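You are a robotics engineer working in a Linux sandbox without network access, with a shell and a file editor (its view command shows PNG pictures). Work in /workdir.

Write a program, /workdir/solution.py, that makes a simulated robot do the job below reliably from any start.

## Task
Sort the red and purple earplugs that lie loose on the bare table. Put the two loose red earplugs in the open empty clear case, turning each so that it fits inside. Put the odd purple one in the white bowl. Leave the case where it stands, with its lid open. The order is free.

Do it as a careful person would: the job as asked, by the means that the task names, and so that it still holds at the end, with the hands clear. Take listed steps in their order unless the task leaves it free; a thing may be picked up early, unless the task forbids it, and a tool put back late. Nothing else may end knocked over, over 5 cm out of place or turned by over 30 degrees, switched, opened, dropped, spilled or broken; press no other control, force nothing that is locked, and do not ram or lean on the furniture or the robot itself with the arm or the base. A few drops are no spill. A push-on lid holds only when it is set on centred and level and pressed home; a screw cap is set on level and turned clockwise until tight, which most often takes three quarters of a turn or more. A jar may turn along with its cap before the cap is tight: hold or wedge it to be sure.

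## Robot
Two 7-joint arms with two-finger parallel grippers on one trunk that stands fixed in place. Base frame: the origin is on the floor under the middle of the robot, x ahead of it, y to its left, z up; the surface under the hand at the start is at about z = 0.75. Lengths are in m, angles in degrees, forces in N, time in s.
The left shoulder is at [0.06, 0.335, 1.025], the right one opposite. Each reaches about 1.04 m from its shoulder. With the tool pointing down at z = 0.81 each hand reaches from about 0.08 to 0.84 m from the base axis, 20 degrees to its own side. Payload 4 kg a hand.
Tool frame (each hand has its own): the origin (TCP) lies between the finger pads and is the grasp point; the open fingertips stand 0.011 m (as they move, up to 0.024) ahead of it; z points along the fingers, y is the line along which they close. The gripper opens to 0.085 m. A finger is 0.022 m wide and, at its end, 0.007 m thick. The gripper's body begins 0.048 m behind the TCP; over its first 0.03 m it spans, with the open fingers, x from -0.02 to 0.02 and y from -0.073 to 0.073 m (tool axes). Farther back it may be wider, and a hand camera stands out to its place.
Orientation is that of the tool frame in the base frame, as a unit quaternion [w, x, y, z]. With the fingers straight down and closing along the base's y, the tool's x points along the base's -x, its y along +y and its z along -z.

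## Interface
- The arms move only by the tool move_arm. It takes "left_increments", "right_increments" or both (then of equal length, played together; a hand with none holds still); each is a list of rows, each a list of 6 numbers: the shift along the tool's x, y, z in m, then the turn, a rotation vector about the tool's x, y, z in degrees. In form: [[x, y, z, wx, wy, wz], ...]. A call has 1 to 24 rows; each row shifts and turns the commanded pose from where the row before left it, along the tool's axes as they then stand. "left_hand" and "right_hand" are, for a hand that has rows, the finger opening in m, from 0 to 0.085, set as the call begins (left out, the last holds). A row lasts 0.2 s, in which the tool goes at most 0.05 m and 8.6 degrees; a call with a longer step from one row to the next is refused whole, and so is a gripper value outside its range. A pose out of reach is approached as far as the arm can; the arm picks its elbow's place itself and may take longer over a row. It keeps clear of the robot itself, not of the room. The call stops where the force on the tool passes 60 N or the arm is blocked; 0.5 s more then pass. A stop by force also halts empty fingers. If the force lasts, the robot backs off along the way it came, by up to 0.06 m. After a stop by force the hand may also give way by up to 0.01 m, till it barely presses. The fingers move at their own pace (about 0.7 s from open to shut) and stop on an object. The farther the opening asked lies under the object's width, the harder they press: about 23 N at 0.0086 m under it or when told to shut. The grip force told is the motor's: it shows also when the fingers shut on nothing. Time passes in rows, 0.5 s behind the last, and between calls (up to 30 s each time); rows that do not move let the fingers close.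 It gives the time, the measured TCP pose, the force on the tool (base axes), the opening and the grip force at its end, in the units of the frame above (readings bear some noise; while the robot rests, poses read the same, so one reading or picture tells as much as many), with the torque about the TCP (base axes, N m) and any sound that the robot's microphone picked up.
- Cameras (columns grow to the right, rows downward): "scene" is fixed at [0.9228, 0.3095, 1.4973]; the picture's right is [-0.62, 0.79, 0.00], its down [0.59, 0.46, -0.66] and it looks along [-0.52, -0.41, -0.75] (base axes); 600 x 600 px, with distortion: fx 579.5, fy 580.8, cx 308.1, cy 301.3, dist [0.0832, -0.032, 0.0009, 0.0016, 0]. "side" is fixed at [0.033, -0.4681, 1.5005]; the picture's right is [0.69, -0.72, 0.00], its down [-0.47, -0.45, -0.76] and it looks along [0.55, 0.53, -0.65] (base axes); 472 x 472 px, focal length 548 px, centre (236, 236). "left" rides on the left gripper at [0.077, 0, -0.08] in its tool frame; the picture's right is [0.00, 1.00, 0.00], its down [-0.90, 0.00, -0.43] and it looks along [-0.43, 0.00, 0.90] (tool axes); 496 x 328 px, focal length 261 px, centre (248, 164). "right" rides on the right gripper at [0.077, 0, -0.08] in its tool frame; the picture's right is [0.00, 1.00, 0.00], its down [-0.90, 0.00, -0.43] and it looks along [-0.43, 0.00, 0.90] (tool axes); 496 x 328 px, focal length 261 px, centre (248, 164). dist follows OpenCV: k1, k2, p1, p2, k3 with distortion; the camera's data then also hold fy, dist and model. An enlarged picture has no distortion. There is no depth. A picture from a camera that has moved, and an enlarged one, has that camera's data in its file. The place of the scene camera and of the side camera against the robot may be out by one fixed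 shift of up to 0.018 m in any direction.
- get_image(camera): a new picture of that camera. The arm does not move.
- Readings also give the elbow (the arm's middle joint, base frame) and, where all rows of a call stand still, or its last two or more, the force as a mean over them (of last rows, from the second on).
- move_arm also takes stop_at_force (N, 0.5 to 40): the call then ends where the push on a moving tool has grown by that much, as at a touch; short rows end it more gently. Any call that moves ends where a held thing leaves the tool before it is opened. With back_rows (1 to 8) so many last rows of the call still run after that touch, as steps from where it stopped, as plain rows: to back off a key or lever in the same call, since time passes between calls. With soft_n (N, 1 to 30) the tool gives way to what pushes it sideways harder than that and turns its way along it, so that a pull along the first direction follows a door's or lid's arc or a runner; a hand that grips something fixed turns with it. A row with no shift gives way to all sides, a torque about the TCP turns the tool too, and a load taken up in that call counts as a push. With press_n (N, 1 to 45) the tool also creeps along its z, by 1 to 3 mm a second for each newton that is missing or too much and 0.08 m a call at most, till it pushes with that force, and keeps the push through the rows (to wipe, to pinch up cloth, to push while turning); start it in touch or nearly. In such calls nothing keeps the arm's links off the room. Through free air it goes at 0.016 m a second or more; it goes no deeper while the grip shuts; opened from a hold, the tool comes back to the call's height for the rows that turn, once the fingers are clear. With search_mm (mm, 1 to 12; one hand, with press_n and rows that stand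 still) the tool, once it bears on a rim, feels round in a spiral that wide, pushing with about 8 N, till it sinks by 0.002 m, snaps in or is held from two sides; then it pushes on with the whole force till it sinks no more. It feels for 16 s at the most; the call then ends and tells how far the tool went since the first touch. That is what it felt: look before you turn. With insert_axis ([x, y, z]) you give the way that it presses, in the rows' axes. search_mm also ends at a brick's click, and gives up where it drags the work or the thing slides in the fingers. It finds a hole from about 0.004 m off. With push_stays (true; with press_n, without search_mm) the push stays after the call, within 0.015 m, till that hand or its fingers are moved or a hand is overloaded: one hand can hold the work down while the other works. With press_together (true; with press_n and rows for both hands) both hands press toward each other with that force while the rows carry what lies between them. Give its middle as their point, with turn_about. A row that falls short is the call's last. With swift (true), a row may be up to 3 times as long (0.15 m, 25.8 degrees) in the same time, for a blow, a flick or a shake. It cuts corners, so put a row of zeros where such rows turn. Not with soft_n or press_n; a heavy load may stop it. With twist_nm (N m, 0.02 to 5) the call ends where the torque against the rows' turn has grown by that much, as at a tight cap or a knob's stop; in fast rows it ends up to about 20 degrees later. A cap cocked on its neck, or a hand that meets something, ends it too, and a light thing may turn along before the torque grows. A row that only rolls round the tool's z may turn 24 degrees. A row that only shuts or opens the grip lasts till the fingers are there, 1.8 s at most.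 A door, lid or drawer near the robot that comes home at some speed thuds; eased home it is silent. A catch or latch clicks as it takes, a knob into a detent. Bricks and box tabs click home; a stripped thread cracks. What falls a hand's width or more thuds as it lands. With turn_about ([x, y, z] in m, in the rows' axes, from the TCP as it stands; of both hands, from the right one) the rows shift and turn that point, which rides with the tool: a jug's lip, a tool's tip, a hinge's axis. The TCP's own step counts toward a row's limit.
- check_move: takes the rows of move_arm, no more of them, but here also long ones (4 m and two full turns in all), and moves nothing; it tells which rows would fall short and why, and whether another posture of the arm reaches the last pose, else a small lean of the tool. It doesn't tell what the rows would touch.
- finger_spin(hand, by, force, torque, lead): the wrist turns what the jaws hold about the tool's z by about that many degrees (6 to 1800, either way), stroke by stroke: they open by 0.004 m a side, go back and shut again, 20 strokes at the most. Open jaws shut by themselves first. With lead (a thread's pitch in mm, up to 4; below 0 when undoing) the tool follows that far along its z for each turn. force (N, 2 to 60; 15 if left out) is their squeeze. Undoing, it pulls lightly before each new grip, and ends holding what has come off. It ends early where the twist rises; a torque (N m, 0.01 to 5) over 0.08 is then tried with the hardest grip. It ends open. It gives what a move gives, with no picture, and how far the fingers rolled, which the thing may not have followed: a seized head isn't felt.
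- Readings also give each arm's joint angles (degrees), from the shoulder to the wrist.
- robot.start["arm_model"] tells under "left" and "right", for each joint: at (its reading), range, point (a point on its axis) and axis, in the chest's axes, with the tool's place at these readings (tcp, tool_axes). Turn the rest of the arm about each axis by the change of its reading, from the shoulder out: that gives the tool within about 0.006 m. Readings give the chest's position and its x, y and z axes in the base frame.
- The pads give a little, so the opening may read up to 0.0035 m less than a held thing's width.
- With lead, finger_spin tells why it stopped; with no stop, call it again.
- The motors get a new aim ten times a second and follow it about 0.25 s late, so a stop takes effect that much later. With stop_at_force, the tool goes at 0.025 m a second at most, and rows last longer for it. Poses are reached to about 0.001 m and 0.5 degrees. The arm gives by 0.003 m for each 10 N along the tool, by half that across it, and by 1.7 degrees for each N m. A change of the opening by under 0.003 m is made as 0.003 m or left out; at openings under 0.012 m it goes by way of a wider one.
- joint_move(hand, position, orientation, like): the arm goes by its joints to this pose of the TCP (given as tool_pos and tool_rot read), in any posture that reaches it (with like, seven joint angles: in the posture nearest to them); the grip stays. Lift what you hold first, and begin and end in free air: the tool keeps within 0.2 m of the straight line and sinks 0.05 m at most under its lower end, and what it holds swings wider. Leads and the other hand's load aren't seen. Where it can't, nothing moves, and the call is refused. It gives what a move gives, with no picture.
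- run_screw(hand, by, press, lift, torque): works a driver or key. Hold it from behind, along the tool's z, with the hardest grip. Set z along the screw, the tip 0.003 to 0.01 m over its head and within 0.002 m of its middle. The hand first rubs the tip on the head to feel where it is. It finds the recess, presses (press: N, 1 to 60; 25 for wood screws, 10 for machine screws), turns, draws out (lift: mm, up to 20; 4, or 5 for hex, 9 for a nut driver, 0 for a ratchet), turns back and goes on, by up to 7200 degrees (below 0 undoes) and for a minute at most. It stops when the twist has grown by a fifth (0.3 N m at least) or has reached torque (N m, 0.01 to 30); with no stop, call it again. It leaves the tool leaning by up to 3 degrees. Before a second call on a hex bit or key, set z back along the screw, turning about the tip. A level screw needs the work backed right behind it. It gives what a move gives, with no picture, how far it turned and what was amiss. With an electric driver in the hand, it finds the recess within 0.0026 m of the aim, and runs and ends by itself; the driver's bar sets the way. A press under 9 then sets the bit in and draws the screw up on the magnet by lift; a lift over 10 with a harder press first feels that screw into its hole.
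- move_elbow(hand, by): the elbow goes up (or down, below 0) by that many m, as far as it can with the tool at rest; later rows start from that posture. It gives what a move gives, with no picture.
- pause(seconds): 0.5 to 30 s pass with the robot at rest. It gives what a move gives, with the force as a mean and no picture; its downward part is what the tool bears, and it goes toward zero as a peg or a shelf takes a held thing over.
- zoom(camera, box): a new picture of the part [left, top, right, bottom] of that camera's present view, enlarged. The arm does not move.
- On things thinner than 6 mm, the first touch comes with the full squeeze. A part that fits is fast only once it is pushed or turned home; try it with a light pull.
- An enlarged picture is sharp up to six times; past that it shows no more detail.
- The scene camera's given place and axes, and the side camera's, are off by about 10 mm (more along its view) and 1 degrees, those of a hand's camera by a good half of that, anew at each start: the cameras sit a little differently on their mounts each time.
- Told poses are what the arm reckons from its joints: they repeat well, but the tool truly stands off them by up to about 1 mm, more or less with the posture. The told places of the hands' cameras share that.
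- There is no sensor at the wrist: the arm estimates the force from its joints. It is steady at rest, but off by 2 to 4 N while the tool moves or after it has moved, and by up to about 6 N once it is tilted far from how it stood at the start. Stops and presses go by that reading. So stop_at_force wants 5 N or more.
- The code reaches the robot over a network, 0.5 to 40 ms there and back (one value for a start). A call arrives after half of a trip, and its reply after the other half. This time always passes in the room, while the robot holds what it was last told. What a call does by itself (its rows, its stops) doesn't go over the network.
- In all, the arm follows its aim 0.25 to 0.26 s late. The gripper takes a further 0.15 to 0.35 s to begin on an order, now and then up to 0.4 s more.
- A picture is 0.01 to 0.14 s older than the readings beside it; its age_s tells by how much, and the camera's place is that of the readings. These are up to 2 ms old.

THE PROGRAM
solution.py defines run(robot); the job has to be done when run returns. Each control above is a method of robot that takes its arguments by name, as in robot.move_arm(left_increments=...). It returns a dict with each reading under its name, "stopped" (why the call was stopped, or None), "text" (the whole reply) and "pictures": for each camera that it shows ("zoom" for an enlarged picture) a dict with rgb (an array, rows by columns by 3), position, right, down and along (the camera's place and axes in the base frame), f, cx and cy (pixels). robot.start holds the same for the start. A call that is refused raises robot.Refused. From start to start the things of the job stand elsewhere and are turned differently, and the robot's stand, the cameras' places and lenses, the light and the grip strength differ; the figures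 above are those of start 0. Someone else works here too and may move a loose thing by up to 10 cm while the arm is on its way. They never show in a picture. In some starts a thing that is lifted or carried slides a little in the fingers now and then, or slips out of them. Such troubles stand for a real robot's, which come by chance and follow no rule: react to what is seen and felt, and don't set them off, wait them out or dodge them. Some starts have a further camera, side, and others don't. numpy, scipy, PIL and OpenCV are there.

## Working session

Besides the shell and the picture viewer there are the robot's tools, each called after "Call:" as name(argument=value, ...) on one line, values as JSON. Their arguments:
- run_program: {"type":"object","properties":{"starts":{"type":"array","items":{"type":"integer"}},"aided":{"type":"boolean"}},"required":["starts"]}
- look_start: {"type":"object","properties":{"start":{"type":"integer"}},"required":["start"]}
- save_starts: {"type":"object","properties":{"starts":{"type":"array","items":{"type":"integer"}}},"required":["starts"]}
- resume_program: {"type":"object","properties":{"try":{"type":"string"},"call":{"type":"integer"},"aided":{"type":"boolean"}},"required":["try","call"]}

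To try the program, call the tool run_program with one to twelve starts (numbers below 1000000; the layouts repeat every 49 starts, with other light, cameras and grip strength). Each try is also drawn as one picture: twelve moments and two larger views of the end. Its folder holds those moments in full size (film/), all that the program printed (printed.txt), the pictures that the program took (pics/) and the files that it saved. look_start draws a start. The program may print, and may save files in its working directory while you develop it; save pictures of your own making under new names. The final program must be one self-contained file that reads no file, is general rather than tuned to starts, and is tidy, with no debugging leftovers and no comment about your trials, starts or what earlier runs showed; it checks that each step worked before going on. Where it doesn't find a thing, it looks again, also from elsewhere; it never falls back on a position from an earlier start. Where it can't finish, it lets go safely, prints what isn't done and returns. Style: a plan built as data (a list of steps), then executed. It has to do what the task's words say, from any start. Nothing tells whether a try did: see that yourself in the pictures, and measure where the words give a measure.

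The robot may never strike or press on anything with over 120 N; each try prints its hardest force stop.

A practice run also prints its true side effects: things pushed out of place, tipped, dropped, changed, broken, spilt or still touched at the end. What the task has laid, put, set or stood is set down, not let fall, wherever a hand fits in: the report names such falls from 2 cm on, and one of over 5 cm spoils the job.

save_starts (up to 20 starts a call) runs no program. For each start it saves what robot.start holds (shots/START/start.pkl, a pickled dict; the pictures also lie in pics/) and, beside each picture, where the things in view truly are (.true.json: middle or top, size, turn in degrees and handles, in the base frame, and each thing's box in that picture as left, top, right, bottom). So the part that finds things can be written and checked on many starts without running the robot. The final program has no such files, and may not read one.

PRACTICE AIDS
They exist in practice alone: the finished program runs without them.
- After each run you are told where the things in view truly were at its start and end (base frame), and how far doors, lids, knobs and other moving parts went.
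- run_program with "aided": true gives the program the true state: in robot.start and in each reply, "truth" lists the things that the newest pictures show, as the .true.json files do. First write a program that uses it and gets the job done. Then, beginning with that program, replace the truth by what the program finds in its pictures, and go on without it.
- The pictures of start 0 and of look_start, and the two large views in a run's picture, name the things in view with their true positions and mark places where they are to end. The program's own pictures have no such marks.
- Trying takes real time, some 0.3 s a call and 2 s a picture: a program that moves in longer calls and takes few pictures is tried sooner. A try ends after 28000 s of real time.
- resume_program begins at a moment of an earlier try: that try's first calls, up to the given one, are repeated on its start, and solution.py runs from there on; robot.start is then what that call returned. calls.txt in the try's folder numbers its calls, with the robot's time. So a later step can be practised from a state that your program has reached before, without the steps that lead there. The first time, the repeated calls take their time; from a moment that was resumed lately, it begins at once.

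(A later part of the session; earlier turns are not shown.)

Call:
run_program(starts=[12,14,16,17,19,20,23,25,28], aided=true)

```text
start 12: the program ran to its end; ended at 313 s after 164 calls; force stops 0; side effects: none; picture: runs/015_start12/film.png
truly, at the start (base frame, m): earplug middle [0.775, -0.038, 0.755], turned 161.0 degrees; spare case middle [0.677, -0.053, 0.755], turned 11.0 degrees; earplug middle [0.682, 0.184, 0.755], turned 29.0 degrees; earplug middle [0.71, 0.102, 0.755], turned -107.0 degrees; bowl middle [0.531, 0.031, 0.773], turned 25.0 degrees; sorting tray middle [0.58, 0.23, 0.761], turned -88.0 degrees; spare zip bag middle [0.577, 0.503, 0.751]; earplug middle [0.755, 0.241, 0.76]; earplug middle [0.766, 0.286, 0.76]; earplug middle [0.764, 0.195, 0.76]; case lid middle [0.694, -0.163, 0.784], turned to -0.0 degrees (shut 0.0, open 170.0); case lid middle [0.695, -0.2, 0.784], turned to -0.0 degrees (shut 0.0, open 170.0); earplug middle [0.689, -0.202, 0.775], turned -79.0 degrees; kitchen scale tare button middle [0.729, 0.445, 0.769], slid to -0.0 (shut 0.0, open 0.002); earplug middle [0.694, -0.17, 0.775], turned 3.0 degrees; earplug middle [0.693, -0.156, 0.775], turned -177.0 degrees
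truly, at the end (base frame, m): earplug middle [0.684, -0.053, 0.757], turned 106.0 degrees; spare case middle [0.676, -0.052, 0.755], turned 11.0 degrees; earplug middle [0.672, -0.056, 0.757], turned -74.0 degrees; earplug middle [0.528, 0.03, 0.762], turned 148.0 degrees; bowl middle [0.531, 0.031, 0.773], turned 25.0 degrees; jar lid middle [0.63, -0.5, 0.859], turned 180.0 degrees; spare zip bag middle [0.577, 0.503, 0.751]; knobbed jar middle [0.63, -0.5, 0.8], turned 180.0 degrees; sorting tray middle [0.58, 0.23, 0.761], turned -88.0 degrees
truly, parts that move: case lid turns from 0 (shut) to 170 (open) degrees: -0 at the start, -0 to -0 on the way, -0 at the end; case lid turns from 0 (shut) to 170 (open) degrees: -0 at the start, -0 to -0 on the way, -0 at the end; kitchen scale tare button slides from 0 (shut) to 2 (open) mm: -0 at the start, -0 to -0 on the way, -0 at the end; case lid turns from 0 (shut) to 170 (open) degrees: -0 at the start, -0 to -0 on the way, -0 at the end; case lid turns from 0 (shut) to 170 (open) degrees: 145.3 at the start, 145.3 to 145.6 on the way, 145.6 at the end; case lid turns from 0 (shut) to 170 (open) degrees: 145.3 at the start, 145.3 to 145.4 on the way, 145.4 at the end; case lid turns from 0 (shut) to 170 (open) degrees: -0 at the start, -0 to -0 on the way, -0 at the end; case lid turns from 0 (shut) to 170 (open) degrees: -0 at the start, -0 to -0 on the way, -0 at the end
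done: the purple earplug in the white bowl
done: the first red earplug in the case
done: the second red earplug in the case
done: the purple earplug still in the white bowl

start 14: the program ran to its end; ended at 290 s after 156 calls; force stops 0; side effects: none; picture: runs/015_start14/film.png
truly, at the start (base frame, m): earplug middle [0.679, -0.057, 0.755], turned -169.0 degrees; spare case middle [0.594, 0.015, 0.755], turned -159.0 degrees; earplug middle [0.678, 0.251, 0.755], turned -51.0 degrees; earplug middle [0.528, 0.124, 0.755], turned -27.0 degrees; bowl middle [0.549, -0.09, 0.773], turned -82.0 degrees; sorting tray middle [0.58, 0.28, 0.761], turned -88.0 degrees; earplug middle [0.755, 0.291, 0.76]; earplug middle [0.764, 0.245, 0.76]; case lid middle [0.607, -0.018, 0.767], turned to 145.3 degrees (shut 0.0, open 170.0); case lid middle [0.695, -0.15, 0.784], turned to -0.0 degrees (shut 0.0, open 170.0); earplug middle [0.766, 0.336, 0.76]; earplug middle [0.689, -0.152, 0.775], turned -79.0 degrees; case lid middle [0.694, -0.113, 0.784], turned to -0.0 degrees (shut 0.0, open 170.0); sorting tray middle [0.78, 0.28, 0.761], turned -93.0 degrees; earplug middle [0.694, -0.12, 0.775], turned 3.0 degrees; earplug case middle [0.695, -0.15, 0.773], turned -172.0 degrees
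truly, at the end (base frame, m): earplug middle [0.586, 0.014, 0.757], turned 111.0 degrees; spare case middle [0.594, 0.015, 0.755], turned -159.0 degrees; earplug middle [0.602, 0.021, 0.757], turned -68.0 degrees; earplug middle [0.547, -0.09, 0.762], turned -41.0 degrees; bowl middle [0.549, -0.09, 0.773], turned -82.0 degrees; jar lid middle [0.63, -0.45, 0.859], turned 180.0 degrees; spare zip bag middle [0.577, 0.553, 0.751]; knobbed jar middle [0.63, -0.45, 0.8], turned 180.0 degrees; sorting tray middle [0.58, 0.28, 0.761], turned -88.0 degrees
truly, parts that move: case lid turns from 0 (shut) to 170 (open) degrees: 145.3 at the start, 145.3 to 145.4 on the way, 145.4 at the end; case lid turns from 0 (shut) to 170 (open) degrees: -0 at the start, -0 to -0 on the way, -0 at the end; case lid turns from 0 (shut) to 170 (open) degrees: -0 at the start, -0 to -0 on the way, -0 at the end; case lid turns from 0 (shut) to 170 (open) degrees: -0 at the start, -0 to -0 on the way, -0 at the end; case lid turns from 0 (shut) to 170 (open) degrees: 145.3 at the start, 145.3 to 145.4 on the way, 145.4 at the end; case lid turns from 0 (shut) to 170 (open) degrees: -0 at the start, -0 to -0 on the way, -0 at the end; case lid turns from 0 (shut) to 170 (open) degrees: -0 at the start, -0 to -0 on the way, -0 at the end; case lid turns from 0 (shut) to 170 (open) degrees: -0 at the start, -0 to -0 on the way, -0 at the end
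done: the purple earplug in the white bowl
done: the first red earplug in the case
done: the second red earplug in the case
done: the purple earplug still in the white bowl

start 16: the program ran to its end; ended at 372 s after 202 calls; force stops 0; side effects: none; picture: runs/015_start16/film.png
truly, at the start (base frame, m): earplug middle [0.597, -0.106, 0.755], turned 30.0 degrees; spare case middle [0.471, -0.165, 0.755], turned 53.0 degrees; earplug middle [0.486, 0.115, 0.755], turned -79.0 degrees; earplug middle [0.489, 0.193, 0.755], turned 166.0 degrees; bowl middle [0.561, -0.271, 0.773], turned -96.0 degrees; case lid middle [0.442, -0.144, 0.767], turned to 145.3 degrees (shut 0.0, open 170.0); jar lid middle [0.63, -0.45, 0.859], turned 180.0 degrees; case lid middle [0.695, -0.15, 0.784], turned to -0.0 degrees (shut 0.0, open 170.0); earplug middle [0.689, -0.152, 0.775], turned -79.0 degrees; knobbed jar middle [0.63, -0.45, 0.8], turned 180.0 degrees; case lid middle [0.697, -0.187, 0.766], turned to -0.0 degrees (shut 0.0, open 170.0); earplug case middle [0.695, -0.15, 0.773], turned -172.0 degrees; earplug middle [0.691, -0.189, 0.758], turned -80.0 degrees; earplug middle [0.702, -0.149, 0.775], turned 101.0 degrees; case lid middle [0.694, -0.113, 0.784], turned to -0.0 degrees (shut 0.0, open 170.0); earplug middle [0.694, -0.12, 0.775], turned 3.0 degrees
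truly, at the end (base frame, m): earplug middle [0.474, -0.158, 0.757], turned -37.0 degrees; spare case middle [0.471, -0.166, 0.755], turned 53.0 degrees; earplug middle [0.466, -0.169, 0.757], turned -35.0 degrees; earplug middle [0.564, -0.272, 0.762], turned -173.0 degrees; bowl middle [0.561, -0.271, 0.773], turned -96.0 degrees; jar lid middle [0.63, -0.45, 0.859], turned 180.0 degrees; knobbed jar middle [0.63, -0.45, 0.8], turned 180.0 degrees; sorting tray middle [0.58, 0.28, 0.761], turned -88.0 degrees; case lid middle [0.443, -0.144, 0.767], turned to 145.6 degrees (shut 0.0, open 170.0)
truly, parts that move: case lid turns from 0 (shut) to 170 (open) degrees: 145.3 at the start, 145.3 to 145.6 on the way, 145.6 at the end; case lid turns from 0 (shut) to 170 (open) degrees: -0 at the start, -0 to -0 on the way, -0 at the end; case lid turns from 0 (shut) to 170 (open) degrees: -0 at the start, -0 to -0 on the way, -0 at the end; case lid turns from 0 (shut) to 170 (open) degrees: -0 at the start, -0 to -0 on the way, -0 at the end; case lid turns from 0 (shut) to 170 (open) degrees: 145.3 at the start, 145.3 to 145.6 on the way, 145.6 at the end; kitchen scale tare button slides from 0 (shut) to 2 (open) mm: -0 at the start, -0 to -0 on the way, -0 at the end; case lid turns from 0 (shut) to 170 (open) degrees: -0 at the start, -0 to -0 on the way, -0 at the end; case lid turns from 0 (shut) to 170 (open) degrees: -0 at the start, -0 to -0 on the way, -0 at the end
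done: the purple earplug in the white bowl
done: the first red earplug in the case
done: the second red earplug in the case
done: the purple earplug still in the white bowl

start 17: the program ran to its end; ended at 447 s after 184 calls; force stops 0; side effects: none; picture: runs/015_start17/film.png
truly, at the start (base frame, m): earplug middle [0.861, -0.061, 0.755], turned -28.0 degrees; spare case middle [0.477, 0.059, 0.755], turned 162.0 degrees; earplug middle [0.509, 0.117, 0.755], turned 80.0 degrees; earplug middle [0.476, 0.189, 0.755], turned 165.0 degrees; bowl middle [0.477, -0.091, 0.773], turned 19.0 degrees; case lid middle [0.466, 0.025, 0.767], turned to 145.3 degrees (shut 0.0, open 170.0); case lid middle [0.696, -0.15, 0.784], turned to -0.0 degrees (shut 0.0, open 170.0); case lid middle [0.694, -0.113, 0.784], turned to -0.0 degrees (shut 0.0, open 170.0); earplug middle [0.689, -0.152, 0.775], turned -79.0 degrees; sorting tray middle [0.58, 0.28, 0.761], turned -88.0 degrees; earplug middle [0.694, -0.119, 0.775], turned 3.0 degrees; earplug middle [0.693, -0.106, 0.775], turned -177.0 degrees; earplug case middle [0.696, -0.15, 0.773], turned -172.0 degrees; earplug case middle [0.694, -0.113, 0.773], turned -90.0 degrees; earplug middle [0.702, -0.148, 0.775], turned 101.0 degrees; case lid middle [0.695, -0.146, 0.766], turned to -0.0 degrees (shut 0.0, open 170.0)
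truly, at the end (base frame, m): earplug middle [0.47, 0.061, 0.757], turned -130.0 degrees; spare case middle [0.476, 0.058, 0.755], turned 157.0 degrees; earplug middle [0.482, 0.053, 0.757], turned 77.0 degrees; earplug middle [0.479, -0.09, 0.762], turned 135.0 degrees; bowl middle [0.477, -0.091, 0.773], turned 20.0 degrees; jar lid middle [0.63, -0.45, 0.859], turned 180.0 degrees; spare zip bag middle [0.577, 0.553, 0.751]; knobbed jar middle [0.63, -0.45, 0.8], turned 180.0 degrees; sorting tray middle [0.58, 0.28, 0.761], turned -88.0 degrees; kitchen scale tare button middle [0.729, 0.495, 0.769], slid to -0.0 (shut 0.0, open 0.002)
truly, parts that move: case lid turns from 0 (shut) to 170 (open) degrees: 145.3 at the start, 145.3 to 145.4 on the way, 145.4 at the end; case lid turns from 0 (shut) to 170 (open) degrees: -0 at the start, -0 to -0 on the way, -0 at the end; case lid turns from 0 (shut) to 170 (open) degrees: -0 at the start, -0 to -0 on the way, -0 at the end; case lid turns from 0 (shut) to 170 (open) degrees: -0 at the start, -0 to -0 on the way, -0 at the end; kitchen scale tare button slides from 0 (shut) to 2 (open) mm: -0 at the start, -0 to -0 on the way, -0 at the end; case lid turns from 0 (shut) to 170 (open) degrees: 145.3 at the start, 145.3 to 145.6 on the way, 145.6 at the end; case lid turns from 0 (shut) to 170 (open) degrees: -0 at the start, -0 to -0 on the way, -0 at the end; case lid turns from 0 (shut) to 170 (open) degrees: -0 at the start, -0 to -0 on the way, -0 at the end
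the second red earplug in the case: the left hand finds no grip on the red earplug
the second red earplug in the case: the left hand finds no grip on the red earplug
the second red earplug in the case: the fingers closed beside the red earplug
done: the purple earplug in the white bowl
done: the first red earplug in the case
done: the second red earplug in the case
done: the purple earplug still in the white bowl

start 19: the program ran to its end; ended at 313 s after 167 calls; force stops 0; side effects: none; picture: runs/015_start19/film.png
truly, at the start (base frame, m): earplug middle [0.775, -0.005, 0.755], turned -51.0 degrees; spare case middle [0.601, 0.04, 0.755], turned 84.0 degrees; earplug middle [0.539, 0.121, 0.755], turned 114.0 degrees; earplug middle [0.733, 0.151, 0.755], turned 170.0 degrees; bowl middle [0.535, -0.109, 0.773], turned -123.0 degrees; sorting tray middle [0.58, 0.28, 0.761], turned -88.0 degrees; case lid middle [0.566, 0.044, 0.767], turned to 145.3 degrees (shut 0.0, open 170.0); jar lid middle [0.63, -0.45, 0.859], turned 180.0 degrees; case lid middle [0.696, -0.15, 0.784], turned to -0.0 degrees (shut 0.0, open 170.0); earplug middle [0.689, -0.152, 0.775], turned -79.0 degrees; case lid middle [0.697, -0.187, 0.766], turned to -0.0 degrees (shut 0.0, open 170.0); earplug case middle [0.696, -0.15, 0.773], turned -172.0 degrees; case lid middle [0.694, -0.113, 0.784], turned to -0.0 degrees (shut 0.0, open 170.0); earplug middle [0.702, -0.148, 0.775], turned 101.0 degrees; earplug middle [0.691, -0.189, 0.758], turned -80.0 degrees; earplug middle [0.694, -0.119, 0.775], turned 3.0 degrees
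truly, at the end (base frame, m): earplug middle [0.599, 0.031, 0.757], turned -5.0 degrees; spare case middle [0.601, 0.041, 0.755], turned 84.0 degrees; earplug middle [0.603, 0.044, 0.757], turned 174.0 degrees; earplug middle [0.536, -0.11, 0.762], turned 136.0 degrees; bowl middle [0.535, -0.109, 0.773], turned -123.0 degrees; jar lid middle [0.63, -0.45, 0.859], turned 180.0 degrees; knobbed jar middle [0.63, -0.45, 0.8], turned 180.0 degrees; sorting tray middle [0.58, 0.28, 0.761], turned -88.0 degrees
truly, parts that move: case lid turns from 0 (shut) to 170 (open) degrees: 145.3 at the start, 145.3 to 145.3 on the way, 145.3 at the end; case lid turns from 0 (shut) to 170 (open) degrees: -0 at the start, -0 to -0 on the way, -0 at the end; case lid turns from 0 (shut) to 170 (open) degrees: -0 at the start, -0 to -0 on the way, -0 at the end; case lid turns from 0 (shut) to 170 (open) degrees: -0 at the start, -0 to -0 on the way, -0 at the end; case lid turns from 0 (shut) to 170 (open) degrees: -0 at the start, -0 to -0 on the way, -0 at the end; kitchen scale tare button slides from 0 (shut) to 2 (open) mm: -0 at the start, -0 to -0 on the way, -0 at the end; case lid turns from 0 (shut) to 170 (open) degrees: 145.3 at the start, 145.3 to 145.5 on the way, 145.5 at the end; case lid turns from 0 (shut) to 170 (open) degrees: -0 at the start, -0 to -0 on the way, -0 at the end
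done: the purple earplug in the white bowl
done: the first red earplug in the case
done: the second red earplug in the case
done: the purple earplug still in the white bowl

start 20: the program ran to its end; ended at 428 s after 209 calls; force stops 0; side effects: none; picture: runs/015_start20/film.png
truly, at the start (base frame, m): earplug middle [0.678, 0.005, 0.755], turned 154.0 degrees; spare case middle [0.535, -0.013, 0.755], turned 36.0 degrees; earplug middle [0.786, 0.115, 0.755], turned 124.0 degrees; earplug middle [0.476, 0.323, 0.755], turned 98.0 degrees; bowl middle [0.477, -0.266, 0.773], turned -119.0 degrees; jar lid middle [0.63, -0.45, 0.859], turned 180.0 degrees; case lid middle [0.695, -0.15, 0.784], turned to -0.0 degrees (shut 0.0, open 170.0); earplug middle [0.689, -0.152, 0.775], turned -79.0 degrees; case lid middle [0.694, -0.113, 0.784], turned to -0.0 degrees (shut 0.0, open 170.0); earplug case middle [0.695, -0.15, 0.773], turned -172.0 degrees; earplug middle [0.702, -0.149, 0.775], turned 101.0 degrees; case lid middle [0.697, -0.187, 0.766], turned to -0.0 degrees (shut 0.0, open 170.0); earplug middle [0.694, -0.12, 0.775], turned 3.0 degrees; earplug middle [0.691, -0.189, 0.758], turned -80.0 degrees; case lid middle [0.695, -0.146, 0.766], turned to -0.0 degrees (shut 0.0, open 170.0); earplug middle [0.693, -0.106, 0.775], turned -177.0 degrees
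truly, at the end (base frame, m): earplug middle [0.543, -0.007, 0.757], turned 126.0 degrees; spare case middle [0.535, -0.013, 0.755], turned 36.0 degrees; earplug middle [0.535, -0.016, 0.757], turned 125.0 degrees; earplug middle [0.476, -0.268, 0.762], turned 126.0 degrees; bowl middle [0.477, -0.266, 0.773], turned -119.0 degrees; jar lid middle [0.63, -0.45, 0.859], turned 180.0 degrees; spare zip bag middle [0.577, 0.553, 0.751]; knobbed jar middle [0.63, -0.45, 0.8], turned 180.0 degrees; sorting tray middle [0.58, 0.28, 0.761], turned -88.0 degrees
truly, parts that move: case lid turns from 0 (shut) to 170 (open) degrees: -0 at the start, -0 to -0 on the way, -0 at the end; case lid turns from 0 (shut) to 170 (open) degrees: -0 at the start, -0 to -0 on the way, -0 at the end; case lid turns from 0 (shut) to 170 (open) degrees: -0 at the start, -0 to -0 on the way, -0 at the end; case lid turns from 0 (shut) to 170 (open) degrees: -0 at the start, -0 to -0 on the way, -0 at the end; case lid turns from 0 (shut) to 170 (open) degrees: 145.3 at the start, -0 to 145.6 on the way, 145.6 at the end; case lid turns from 0 (shut) to 170 (open) degrees: 145.3 at the start, 145.3 to 145.6 on the way, 145.6 at the end; case lid turns from 0 (shut) to 170 (open) degrees: -0 at the start, -0 to -0 on the way, -0 at the end; case lid turns from 0 (shut) to 170 (open) degrees: -0 at the start, -0 to -0 on the way, -0 at the end
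done: the purple earplug in the white bowl
done: the first red earplug in the case
done: the second red earplug in the case
done: the purple earplug still in the white bowl

start 23: the program ran to its end; ended at 316 s after 187 calls; force stops 0; side effects: none; picture: runs/015_start23/film.png
truly, at the start (base frame, m): earplug middle [0.706, -0.081, 0.755], turned -46.0 degrees; spare case middle [0.768, 0.033, 0.755], turned 22.0 degrees; earplug middle [0.519, 0.092, 0.755], turned -21.0 degrees; earplug middle [0.58, 0.072, 0.755], turned 59.0 degrees; bowl middle [0.542, -0.17, 0.773], turned -124.0 degrees; sorting tray middle [0.58, 0.23, 0.761], turned -88.0 degrees; case lid middle [0.695, -0.2, 0.784], turned to -0.0 degrees (shut 0.0, open 170.0); case lid middle [0.694, -0.163, 0.784], turned to -0.0 degrees (shut 0.0, open 170.0); earplug middle [0.689, -0.202, 0.775], turned -79.0 degrees; earplug middle [0.694, -0.17, 0.775], turned 3.0 degrees; earplug middle [0.693, -0.156, 0.775], turned -177.0 degrees; earplug case middle [0.695, -0.2, 0.773], turned -172.0 degrees; earplug case middle [0.694, -0.163, 0.773], turned -90.0 degrees; earplug middle [0.702, -0.199, 0.775], turned 101.0 degrees; case lid middle [0.695, -0.196, 0.766], turned to -0.0 degrees (shut 0.0, open 170.0); jar lid middle [0.63, -0.5, 0.859], turned 180.0 degrees
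truly, at the end (base frame, m): earplug middle [0.775, 0.039, 0.757], turned -68.0 degrees; spare case middle [0.768, 0.033, 0.755], turned 22.0 degrees; earplug middle [0.76, 0.032, 0.757], turned -68.0 degrees; earplug middle [0.541, -0.17, 0.762], turned -46.0 degrees; bowl middle [0.542, -0.17, 0.773], turned -124.0 degrees; spare zip bag middle [0.577, 0.503, 0.751]; sorting tray middle [0.58, 0.23, 0.761], turned -88.0 degrees; kitchen scale tare button middle [0.729, 0.445, 0.769], slid to -0.0 (shut 0.0, open 0.002)
truly, parts that move: case lid turns from 0 (shut) to 170 (open) degrees: -0 at the start, -0 to -0 on the way, -0 at the end; case lid turns from 0 (shut) to 170 (open) degrees: -0 at the start, -0 to -0 on the way, -0 at the end; case lid turns from 0 (shut) to 170 (open) degrees: -0 at the start, -0 to -0 on the way, -0 at the end; kitchen scale tare button slides from 0 (shut) to 2 (open) mm: -0 at the start, -0 to -0 on the way, -0 at the end; case lid turns from 0 (shut) to 170 (open) degrees: 145.3 at the start, 145.3 to 145.4 on the way, 145.4 at the end; case lid turns from 0 (shut) to 170 (open) degrees: -0 at the start, -0 to -0 on the way, -0 at the end; case lid turns from 0 (shut) to 170 (open) degrees: 145.3 at the start, 145.3 to 145.4 on the way, 145.4 at the end; case lid turns from 0 (shut) to 170 (open) degrees: -0 at the start, -0 to -0 on the way, -0 at the end
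the purple earplug in the white bowl: injected slip
the first red earplug in the case: injected slip
done: the purple earplug in the white bowl
done: the first red earplug in the case
done: the second red earplug in the case
done: the purple earplug still in the white bowl

start 25: the program ran to its end; ended at 352 s after 196 calls; force stops 0; side effects: none; picture: runs/015_start25/film.png
truly, at the start (base frame, m): earplug middle [0.541, 0.036, 0.755], turned -25.0 degrees; spare case middle [0.702, -0.023, 0.755], turned 152.0 degrees; earplug middle [0.71, 0.101, 0.755], turned 62.0 degrees; earplug middle [0.776, 0.092, 0.755], turned 95.0 degrees; bowl middle [0.534, -0.167, 0.773], turned 144.0 degrees; case lid middle [0.696, -0.2, 0.784], turned to -0.0 degrees (shut 0.0, open 170.0); earplug middle [0.689, -0.202, 0.775], turned -79.0 degrees; case lid middle [0.694, -0.163, 0.784], turned to -0.0 degrees (shut 0.0, open 170.0); earplug case middle [0.696, -0.2, 0.773], turned -172.0 degrees; earplug middle [0.702, -0.198, 0.775], turned 101.0 degrees; case lid middle [0.697, -0.237, 0.766], turned to -0.0 degrees (shut 0.0, open 170.0); earplug middle [0.694, -0.169, 0.775], turned 3.0 degrees; earplug middle [0.691, -0.239, 0.758], turned -80.0 degrees; case lid middle [0.695, -0.196, 0.766], turned to -0.0 degrees (shut 0.0, open 170.0); jar lid middle [0.63, -0.5, 0.859], turned 180.0 degrees; earplug middle [0.693, -0.156, 0.775], turned -177.0 degrees
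truly, at the end (base frame, m): earplug middle [0.695, -0.022, 0.757], turned 64.0 degrees; spare case middle [0.702, -0.023, 0.755], turned 152.0 degrees; earplug middle [0.708, -0.028, 0.757], turned 67.0 degrees; earplug middle [0.534, -0.169, 0.762], turned 133.0 degrees; bowl middle [0.534, -0.167, 0.773], turned 144.0 degrees; jar lid middle [0.63, -0.5, 0.859], turned 180.0 degrees; spare zip bag middle [0.577, 0.503, 0.751]; knobbed jar middle [0.63, -0.5, 0.8], turned 180.0 degrees; sorting tray middle [0.58, 0.23, 0.761], turned -88.0 degrees
truly, parts that move: case lid turns from 0 (shut) to 170 (open) degrees: -0 at the start, -0 to -0 on the way, -0 at the end; case lid turns from 0 (shut) to 170 (open) degrees: -0 at the start, -0 to -0 on the way, -0 at the end; case lid turns from 0 (shut) to 170 (open) degrees: -0 at the start, -0 to -0 on the way, -0 at the end; case lid turns from 0 (shut) to 170 (open) degrees: -0 at the start, -0 to -0 on the way, -0 at the end; case lid turns from 0 (shut) to 170 (open) degrees: 145.3 at the start, 145.3 to 145.3 on the way, 145.3 at the end; case lid turns from 0 (shut) to 170 (open) degrees: 145.3 at the start, 145.3 to 145.3 on the way, 145.3 at the end; case lid turns from 0 (shut) to 170 (open) degrees: -0 at the start, -0 to -0 on the way, -0 at the end; case lid turns from 0 (shut) to 170 (open) degrees: -0 at the start, -0 to -0 on the way, -0 at the end
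the purple earplug in the white bowl: the purple earplug has moved
the purple earplug in the white bowl: the bowl has moved
the first red earplug in the case: the case has moved
done: the purple earplug in the white bowl
done: the first red earplug in the case
done: the second red earplug in the case
done: the purple earplug still in the white bowl

start 28: the program ran to its end; ended at 258 s after 154 calls; force stops 0; side effects: none; picture: runs/015_start28/film.png
truly, at the start (base frame, m): earplug middle [0.713, 0.034, 0.755], turned -7.0 degrees; spare case middle [0.62, 0.024, 0.755], turned 71.0 degrees; earplug middle [0.783, 0.163, 0.755], turned 31.0 degrees; earplug middle [0.671, 0.26, 0.755], turned 2.0 degrees; bowl middle [0.537, -0.085, 0.773], turned 165.0 degrees; sorting tray middle [0.58, 0.28, 0.761], turned -88.0 degrees; case lid middle [0.586, 0.035, 0.767], turned to 145.3 degrees (shut 0.0, open 170.0); case lid middle [0.694, -0.113, 0.784], turned to -0.0 degrees (shut 0.0, open 170.0); case lid middle [0.695, -0.15, 0.784], turned to -0.0 degrees (shut 0.0, open 170.0); earplug middle [0.689, -0.152, 0.775], turned -79.0 degrees; earplug middle [0.694, -0.12, 0.775], turned 3.0 degrees; earplug middle [0.693, -0.106, 0.775], turned -177.0 degrees; earplug case middle [0.694, -0.113, 0.773], turned -90.0 degrees; earplug case middle [0.695, -0.15, 0.773], turned -172.0 degrees; case lid middle [0.694, -0.109, 0.766], turned to -0.0 degrees (shut 0.0, open 170.0); earplug middle [0.686, -0.111, 0.758], turned -81.0 degrees
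truly, at the end (base frame, m): earplug middle [0.62, 0.032, 0.757], turned -18.0 degrees; spare case middle [0.62, 0.024, 0.755], turned 71.0 degrees; earplug middle [0.616, 0.018, 0.757], turned -17.0 degrees; earplug middle [0.536, -0.083, 0.762], turned -41.0 degrees; bowl middle [0.537, -0.085, 0.773], turned 165.0 degrees; jar lid middle [0.63, -0.45, 0.859], turned 180.0 degrees; spare zip bag middle [0.577, 0.553, 0.751]; knobbed jar middle [0.63, -0.45, 0.8], turned 180.0 degrees; sorting tray middle [0.58, 0.28, 0.761], turned -88.0 degrees
truly, parts that move: case lid turns from 0 (shut) to 170 (open) degrees: 145.3 at the start, 145.3 to 145.4 on the way, 145.4 at the end; case lid turns from 0 (shut) to 170 (open) degrees: -0 at the start, -0 to -0 on the way, -0 at the end; case lid turns from 0 (shut) to 170 (open) degrees: -0 at the start, -0 to -0 on the way, -0 at the end; case lid turns from 0 (shut) to 170 (open) degrees: -0 at the start, -0 to -0 on the way, -0 at the end; kitchen scale tare button slides from 0 (shut) to 2 (open) mm: -0 at the start, -0 to -0 on the way, -0 at the end; case lid turns from 0 (shut) to 170 (open) degrees: 145.3 at the start, 145.3 to 145.4 on the way, 145.4 at the end; case lid turns from 0 (shut) to 170 (open) degrees: -0 at the start, -0 to -0 on the way, -0 at the end; case lid turns from 0 (shut) to 170 (open) degrees: -0 at the start, -0 to -0 on the way, -0 at the end
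the purple earplug in the white bowl: the purple earplug is no longer where it was
the second red earplug in the case: injected slip
done: the purple earplug in the white bowl
done: the first red earplug in the case
done: the second red earplug in the case
done: the purple earplug still in the white bowl
```

```bash
cd /workdir; for s in 17 20 16; do echo == $s; awk '/FAULT \[/{f=1} f' runs/015_start$s/log.txt | grep -vE "\] (case|bowl|in bowl|found|last look|calibration|leads)|done:" | sed -E 's/doubt [0-9.]+//g; s/earplug/p/g; s/\[spare c[^]]*\][^]]*\]\]//; s/  +/ /g' | cut -c1-250; done
```

```text
== 17
[75 t129 c20] FAULT [bias, 1, 0, -7, 40, 1]
[78 t134 c20] release Pose([476.3 59.4 763.4] yaw 112 lean [0. 0.]) [ 0.083 -0.02 -0.4 ] 0.0087 None
[85 t148 c24] plugs red [1.15 1.16] misfit 0.14 [Plug(r [477.4 58.2 757.8] yaw 110 pitch 5 )] top [0.8]
[85 t148 c24] slot -2.429 [ 5.3 -6.65] 38.55
[85 t148 c24] TRUTH case [, [p, [478, 58, 757], 112, 1, [0.752, 0.763]]]
[85 t148 c64] grip None plug Plug(r [477.4 58.2 757. ] yaw 110 pitch 0 )
[85 t148 c64] PRINT the second red p in the case: the left hand finds no grip on the red p
[89 t185 c68] plugs red [1.15 1.16] misfit 0.12 [Plug(r [477.1 58.1 757.4] yaw 110 pitch 5 )] top [0.3]
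[89 t185 c69] slot -2.425 [-5.24 6.69] 38.09
[89 t185 c69] TRUTH case [, [p, [478, 58, 757], 112, 1, [0.752, 0.763]]]
[89 t185 c106] grip None plug Plug(r [477.1 58.1 757. ] yaw 110 pitch 0 )
[89 t185 c106] PRINT the second red p in the case: the left hand finds no grip on the red p
[93 t225 c111] plugs red [1.14 1.17] misfit 0.13 [Plug(r [477.5 58.2 758.5] yaw 112 pitch -0 )] top [1.6]
[93 t225 c112] slot -2.431 [ 5.47 -6.51] 40.04
[93 t225 c112] TRUTH case [, [p, [478, 58, 757], 112, 1, [0.752, 0.763]]]
[102 t244 c114] plugs red [1.11 1.1 ] misfit 0.1 [Plug(r [860.7 -61.3 754.7] yaw -27 pitch -2 )] top [-1.9]
[102 t244 c115] grip Grip(Pose([860.7 -61.3 757.7] yaw -27 lean [ 29. -15.]) open 0.022 held Plug(r [-1.2 0. 1.8] yaw 0 pitch 33 ) sq True cost 8.6) plug Plug(r [860.7 -61.3 755.5] yaw -27 pitch 0 )
[107 t254 c115] at grip [ 0.128 0.879 -0.158] None
[108 t256 c115] shut 0.007 0.0084 11.7
[117 t267 c115] release Pose([468.6 55.9 770.2] yaw -68 lean [ 12. -31.]) [ 0.297 -0.196 -0.149] 0.0084 None
[123 t276 c124] plugs red [2.22 2.28] misfit 0.12 [Plug(r [470. 55.4 764.9] yaw -73 pitch -8 ), Plug(r [478. 58.2 758.4] yaw 112 pitch -1 )] top [9.5, 1.6]
[123 t276 c124] slot -2.43 [ 5.5 -6.48] 40.31
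[123 t276 c124] TRUTH case [[p, [470, 56, 764], -72, 6, [0.757, 0.771]], , [p, [478, 58, 757], 112, 1, [0.752, 0.763]]]
[123 t276 c140] grip Grip(Pose([467.6 63.1 764.2] yaw -73 lean [0. 0.]) open 0.022 held Plug(r [ 8. -0. -0.7] yaw 0 pitch 8 ) sq True cost 9.8) plug Plug(r [470. 55.4 764.9] yaw -73 pitch -8 )
[128 t311 c140] at grip [ 0.341 -0.687 0. ] None
[129 t312 c140] shut 0.007 0.0087 8.1
[134 t323 c141] release Pose([452.2 220. 755.4] yaw 0 lean [9. 0.]) [-0.779 0.352 0.378] 0.0087 None
[140 t333 c145] plugs red [1.15 1.16] misfit 0.13 [Plug(r [478. 58.1 758.5] yaw 111 pitch -0 )] top [1.5]
[140 t333 c146] slot -2.316 [ 5.21 -8.77] 19.4
[140 t333 c146] TRUTH case [, [p, [478, 58, 757], 111, 1, [0.752, 0.763]]]
[149 t351 c147] plugs red [1.14 1.13] misfit 0.12 [Plug(r [458.5 220.4 755.3] yaw -0 pitch -1 )] top [-1.6]
[149 t351 c147] grip Grip(Pose([458.5 220.4 751.7] yaw -0 lean [0. 0.]) open 0.022 held Plug(r [ 0. 0. -3.8] yaw 0 pitch 0 ) sq True cost 1.3) plug Plug(r [458.5 220.4 755.5] yaw -0 pitch 0 )
[154 t359 c148] at grip [0.004 0.138 0.401] None
[155 t361 c148] shut 0.007 0.0084 11.6
[164 t372 c148] release Pose([466.8 56.5 764.5] yaw -89 lean [0. 0.]) [-0.408 -0.458 -0.054] 0.0084 None
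[170 t381 c155] plugs red [2.36 2.38] misfit 0.15 [Plug(r [467.8 56.7 764.2] yaw -92 pitch 4 ), Plug(r [478.6 57.9 758.3] yaw 110 pitch 1 )] top [7.1, 1.3]
[170 t381 c156] slot -2.038 [ 5. -6.25] 38.65
[170 t381 c156] TRUTH case [[p, [468, 57, 764], -94, 3, [0.758, 0.77]], , [p, [479, 58, 757], 110, 1, [0.752, 0.763]]]
[170 t381 c183] grip Grip(Pose([467.8 56.7 763.7] yaw 67 lean [ 8. -4.]) open 0.027 held Plug(r [-0. 0. -0.6] yaw -180 pitch -0 ) sq True cost 16.5) plug Plug(r [467.8 56.7 764.2] yaw -92 pitch 4 )
[175 t420 c184] at grip [-0.271 -0.224 0.322] None
[176 t421 c184] shut 0.007 0.0073 0
[176 t421 c184] PRINT the second red p in the case: the fingers closed beside the red p
[180 t430 c193] plugs red [2.3 2.3] misfit 0.14 [Plug(r [469.6 60.6 758.2] yaw -129 pitch 2 ), Plug(r [482. 53.7 758.6] yaw 77 pitch -4 )] top [1.1, 2.4]
[180 t430 c193] TRUTH case [[p, [470, 61, 757], -130, 45, [0.749, 0.765]], , [p, [482, 53, 757], 77, 1, [0.752, 0.763]]]
== 20
[107 t186 c25] FAULT [bias, 2, 0, -6, 70, 4]
[110 t193 c25] release Pose([534.5 -12.9 769.9] yaw 17 lean [ 5. -7.]) [-0.332 0.37 -0.028] 0.0089 None
[116 t203 c33] plugs red [1.78 1.86] misfit 0.15 [Plug(r [542. -9.9 758.5] yaw 128 pitch -3 ), Plug(r [531.6 -13.8 762.1] yaw -168 pitch -44 )] top [2.1, 11.6]
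[116 t203 c34] slot 2.683 [-0.14 6.5 ] 1.192
[116 t203 c34] TRUTH case [[p, [542, -11, 757], 127, 1, [0.752, 0.763]], , [p, [532, -14, 762], -166, 56, [0.748, 0.776]]]
[120 t219 c35] STOPPED move_arm stopped in row 6 (left hand): the force on the tool changed by as much as was asked; the commanded pose now lies on the row's line, as far along as the tool got
[120 t219 c35] push Pose([533.8 -13.4 762.8] yaw 36 lean [0. 0.]) [0. 0. 0.] 7.531 stopped in row 6 (left hand): the force on the tool changed by as much as was asked; the commanded pose now lies on the row's line, as far along as the tool got
[125 t228 c43] plugs red [1.83 1.9 ] misfit 0.16 [Plug(r [531.8 -14.4 761.8] yaw -169 pitch -40 ), Plug(r [542.5 -9.5 758.7] yaw 127 pitch -3 )] top [11, 2.3]
[125 t228 c43] slot 3.015 [-0.1 6.5] 0.8921
[125 t228 c43] TRUTH case [[p, [543, -10, 757], 127, 3, [0.751, 0.763]], , [p, [532, -15, 762], -168, 48, [0.748, 0.775]]]
[129 t244 c44] STOPPED move_arm stopped in row 6 (left hand): the force on the tool changed by as much as was asked; the commanded pose now lies on the row's line, as far along as the tool got
[129 t244 c44] push Pose([534.5 -13.9 762.8] yaw 36 lean [0. 0.]) [0. 0. 0.] 7.116 stopped in row 6 (left hand): the force on the tool changed by as much as was asked; the commanded pose now lies on the row's line, as far along as the tool got
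[134 t253 c53] plugs red [1.85 1.94] misfit 0.18 [Plug(r [532.2 -14.8 761.5] yaw -169 pitch -38 ), Plug(r [543.3 -9.4 758.6] yaw 126 pitch -2 )] top [10.5, 2]
[134 t253 c54] slot 3.33 [0.02 6. ] -0.2134
[134 t253 c54] TRUTH case [[p, [544, -10, 757], 126, 5, [0.751, 0.764]], , [p, [532, -15, 761], -169, 47, [0.748, 0.775]]]
[138 t270 c55] STOPPED move_arm stopped in row 5 (left hand): the force on the tool changed by as much as was asked; the commanded pose now lies on the row's line, as far along as the tool got
[138 t270 c55] push Pose([535. -14.3 762.8] yaw 36 lean [0. 0.]) [0. 0. 0.] 6.973 stopped in row 5 (left hand): the force on the tool changed by as much as was asked; the commanded pose now lies on the row's line, as far along as the tool got
[143 t279 c64] plugs red [1.86 1.98] misfit 0.19 [Plug(r [532.4 -15.2 761.4] yaw -172 pitch -35 ), Plug(r [543.8 -9.4 758. ] yaw 125 pitch 2 )] top [10, 0.9]
[143 t279 c64] slot 3.384 [0.18 6. ] -1.718
[143 t279 c64] TRUTH case [[p, [544, -10, 757], 125, 4, [0.751, 0.764]], , [p, [533, -16, 761], -171, 46, [0.748, 0.775]]]
[143 t279 c76] grip Grip(Pose([536.4 -15.6 764. ] yaw -6 lean [3. 3.]) open 0.025 held Plug(r [-4.1 0. 2.4] yaw -180 pitch 32 ) sq True cost 11.3) plug Plug(r [532.4 -15.2 761.4] yaw -172 pitch -35 )
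[148 t310 c77] at grip [ 0.248 0.394 -0.091] None
[149 t311 c77] shut 0.007 0.0089 10.3
[154 t320 c78] release Pose([693.7 32.1 761.7] yaw 30 lean [-3. -1.]) [ 0.451 0.064 -0.374] 0.0089 None
[160 t331 c82] plugs red [1.1 1.09] misfit 0.14 [Plug(r [543. -6.7 758.3] yaw 125 pitch -1 )] top [1.6]
[160 t331 c83] slot 3.681 [0.11 5.5 ] -1.116
[160 t331 c83] TRUTH case [[p, [543, -7, 757], 126, 1, [0.751, 0.763]], ]
[169 t349 c84] plugs red [1.09 1.07] misfit 0.12 [Plug(r [693.1 30.8 755.5] yaw -149 pitch -2 )] top [-1.2]
[169 t349 c84] grip Grip(Pose([693.1 30.8 751.7] yaw 31 lean [0. 0.]) open 0.022 held Plug(r [ 0. 0. -3.8] yaw -180 pitch 0 ) sq True cost 1.7) plug Plug(r [693.1 30.8 755.5] yaw -149 pitch 0 )
[174 t357 c84] at grip [-0.455 -0.279 -0.4 ] None
[175 t358 c84] shut 0.007 0.0091 7.3
[184 t369 c85] release Pose([530.8 -15.2 764.2] yaw -55 lean [0. 0.]) [-0.474 -0.363 -0.6 ] 0.0091 None
[190 t377 c92] plugs red [2.19 2.16] misfit 0.14 [Plug(r [534.9 -14.8 757.8] yaw 123 pitch 3 ), Plug(r [543.1 -6.7 758.9] yaw 126 pitch -10 )] top [0.7, 3.8]
[190 t377 c93] slot 0.144 [-0.39 -9.49] -2.378
[190 t377 c93] TRUTH case [[p, [543, -7, 757], 126, 1, [0.752, 0.763]], , [p, [535, -16, 757], 125, 90, [0.752, 0.763]]]
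[196 t395 c94] push Pose([568.5 -11.2 762.8] yaw 36 lean [0. 0.]) [-5.11 -1.31 0. ] 0.4386 None
[200 t402 c95] push Pose([543. -11.8 762.8] yaw 36 lean [0. 0.]) [0. 0. 0.] 0.3691 None
[205 t412 c102] plugs red [2.19 2.15] misfit 0.15 [Plug(r [534.7 -14.9 757.4] yaw 122 pitch 6 ), Plug(r [543. -6.8 758.7] yaw 126 pitch -8 )] top [0.4, 3.2]
[205 t412 c102] TRUTH case [[p, [543, -7, 757], 126, 1, [0.751, 0.763]], , [p, [535, -16, 757], 125, 90, [0.751, 0.763]]]
== 16
[77 t137 c18] FAULT [bias, 1, 0, 8, 0, 1]
[80 t142 c18] release Pose([ 480.7 -153.2 763.4] yaw -37 lean [0. 0.]) [ 0.222 0.018 -0.1 ] 0.0087 None
[86 t150 c22] plugs red [1.22 1.25] misfit 0.11 [Plug(r [ 478.1 -151.1 766.8] yaw -37 pitch -1 )] top [9.9]
[86 t150 c22] TRUTH case [[p, [478, -151, 766], -37, 1, [0.76, 0.772]], ]
[86 t150 c23] grip Grip(Pose([ 478.1 -151.1 762.4] yaw -37 lean [0. 0.]) open 0.022 held Plug(r [ 0. 0. -4.4] yaw 0 pitch 1 ) sq True cost 1.5) plug Plug(r [ 478.1 -151.1 766.8] yaw -37 pitch -1 )
[91 t164 c23] at grip [ 0.312 0.104 -0.3 ] None
[92 t165 c23] shut 0.007 0.0092 7.2
[97 t174 c23] release Pose([510. -10. 752.8] yaw 0 lean [0. 0.]) [-0.449 0.851 0.12 ] 0.0092 None
[103 t184 c27] TRUTH case []
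[112 t200 c28] plugs red [1.13 1.11] misfit 0.1 [Plug(r [508.4 -9.6 755.8] yaw -0 pitch -0 )] top [-1.2]
[112 t200 c28] grip Grip(Pose([508.4 -9.6 751.7] yaw -0 lean [0. 0.]) open 0.022 held Plug(r [ 0. 0. -3.8] yaw 0 pitch 0 ) sq True cost 1.6) plug Plug(r [508.4 -9.6 755.5] yaw -0 pitch 0 )
[117 t209 c28] at grip [ 0.337 -0.208 0.6 ] None
[118 t211 c28] shut 0.007 0.0087 7.7
[125 t217 c29] FAULT [bias, 2, 8, 0, 0, 1]
[128 t221 c29] release Pose([ 469.4 -154.9 763.4] yaw -37 lean [0. 0.]) [-0.246 0.463 0.101] 0.0087 None
[134 t229 c33] plugs red [1.18 1.12] misfit 0.1 [Plug(r [ 468.4 -153.6 762.9] yaw -37 pitch -44 )] top [12.4]
[134 t229 c33] TRUTH case [[p, [468, -153, 762], -36, 44, [0.75, 0.775]], ]
[140 t246 c34] push Pose([ 450.3 -140. 773.3] yaw -37 lean [-29. 22.]) [ 8.97 -6.71 0. ] 0.6021 None
[144 t254 c35] STOPPED move_arm stopped in row 5 (right hand): the force on the tool changed by as much as was asked; the commanded pose now lies on the row's line, as far along as the tool got
[144 t254 c35] push Pose([ 474. -157.8 762.8] yaw -37 lean [0. 0.]) [0. 0. 0.] 5.302 stopped in row 5 (right hand): the force on the tool changed by as much as was asked; the commanded pose now lies on the row's line, as far along as the tool got
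[149 t261 c39] plugs red [1.16 1.16] misfit 0.15 [Plug(r [ 474.3 -158.5 761.1] yaw -35 pitch -28 )] top [8.9]
[149 t261 c39] TRUTH case [[p, [474, -158, 760], -35, 28, [0.749, 0.77]], ]
[155 t278 c41] push Pose([ 455.9 -144.2 769.3] yaw -37 lean [-29. 22.]) [ 3.8 -2.87 0. ] 0.5607 None
[159 t286 c42] push Pose([ 473.4 -158. 762.8] yaw -37 lean [0. 0.]) [0. 0. 0.] 0.2567 None
[164 t293 c46] plugs red [1.13 1.15] misfit 0.12 [Plug(r [ 474.3 -158.2 758.4] yaw -36 pitch 0 )] top [1.4]
[164 t293 c47] slot 3.033 [-0.08 6.5 ] 0.7314
[164 t293 c47] TRUTH case [[p, [474, -158, 757], -37, 1, [0.752, 0.763]], ]
[177 t325 c49] plugs red [1.13 1.1 ] misfit 0.15 [Plug(r [485.7 114.6 753.9] yaw -77 pitch 6 )] top [-3.1]
[177 t325 c50] grip Grip(Pose([485.7 114.6 751.7] yaw -77 lean [0. 0.]) open 0.022 held Plug(r [ 0. 0. -3.8] yaw 0 pitch 0 ) sq True cost 2.0) plug Plug(r [485.7 114.6 755.5] yaw -77 pitch 0 )
[182 t338 c50] at grip [ 0.546 -0.736 0.2 ] None
[183 t340 c50] shut 0.007 0.0092 6.2
[192 t349 c50] release Pose([ 467.8 -171.5 764.2] yaw -36 lean [0. 0.]) [ 0.202 -0.357 0. ] 0.0092 None
[198 t358 c58] plugs red [2.31 2.3 ] misfit 0.14 [Plug(r [ 474.3 -158.5 758.6] yaw -36 pitch -1 ), Plug(r [ 466.1 -169.3 758.5] yaw -35 pitch -0 )] top [1.8, 1.6]
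[198 t358 c58] TRUTH case [[p, [474, -158, 757], -37, 1, [0.752, 0.763]], , [p, [466, -169, 757], -35, 1, [0.752, 0.763]]]
```

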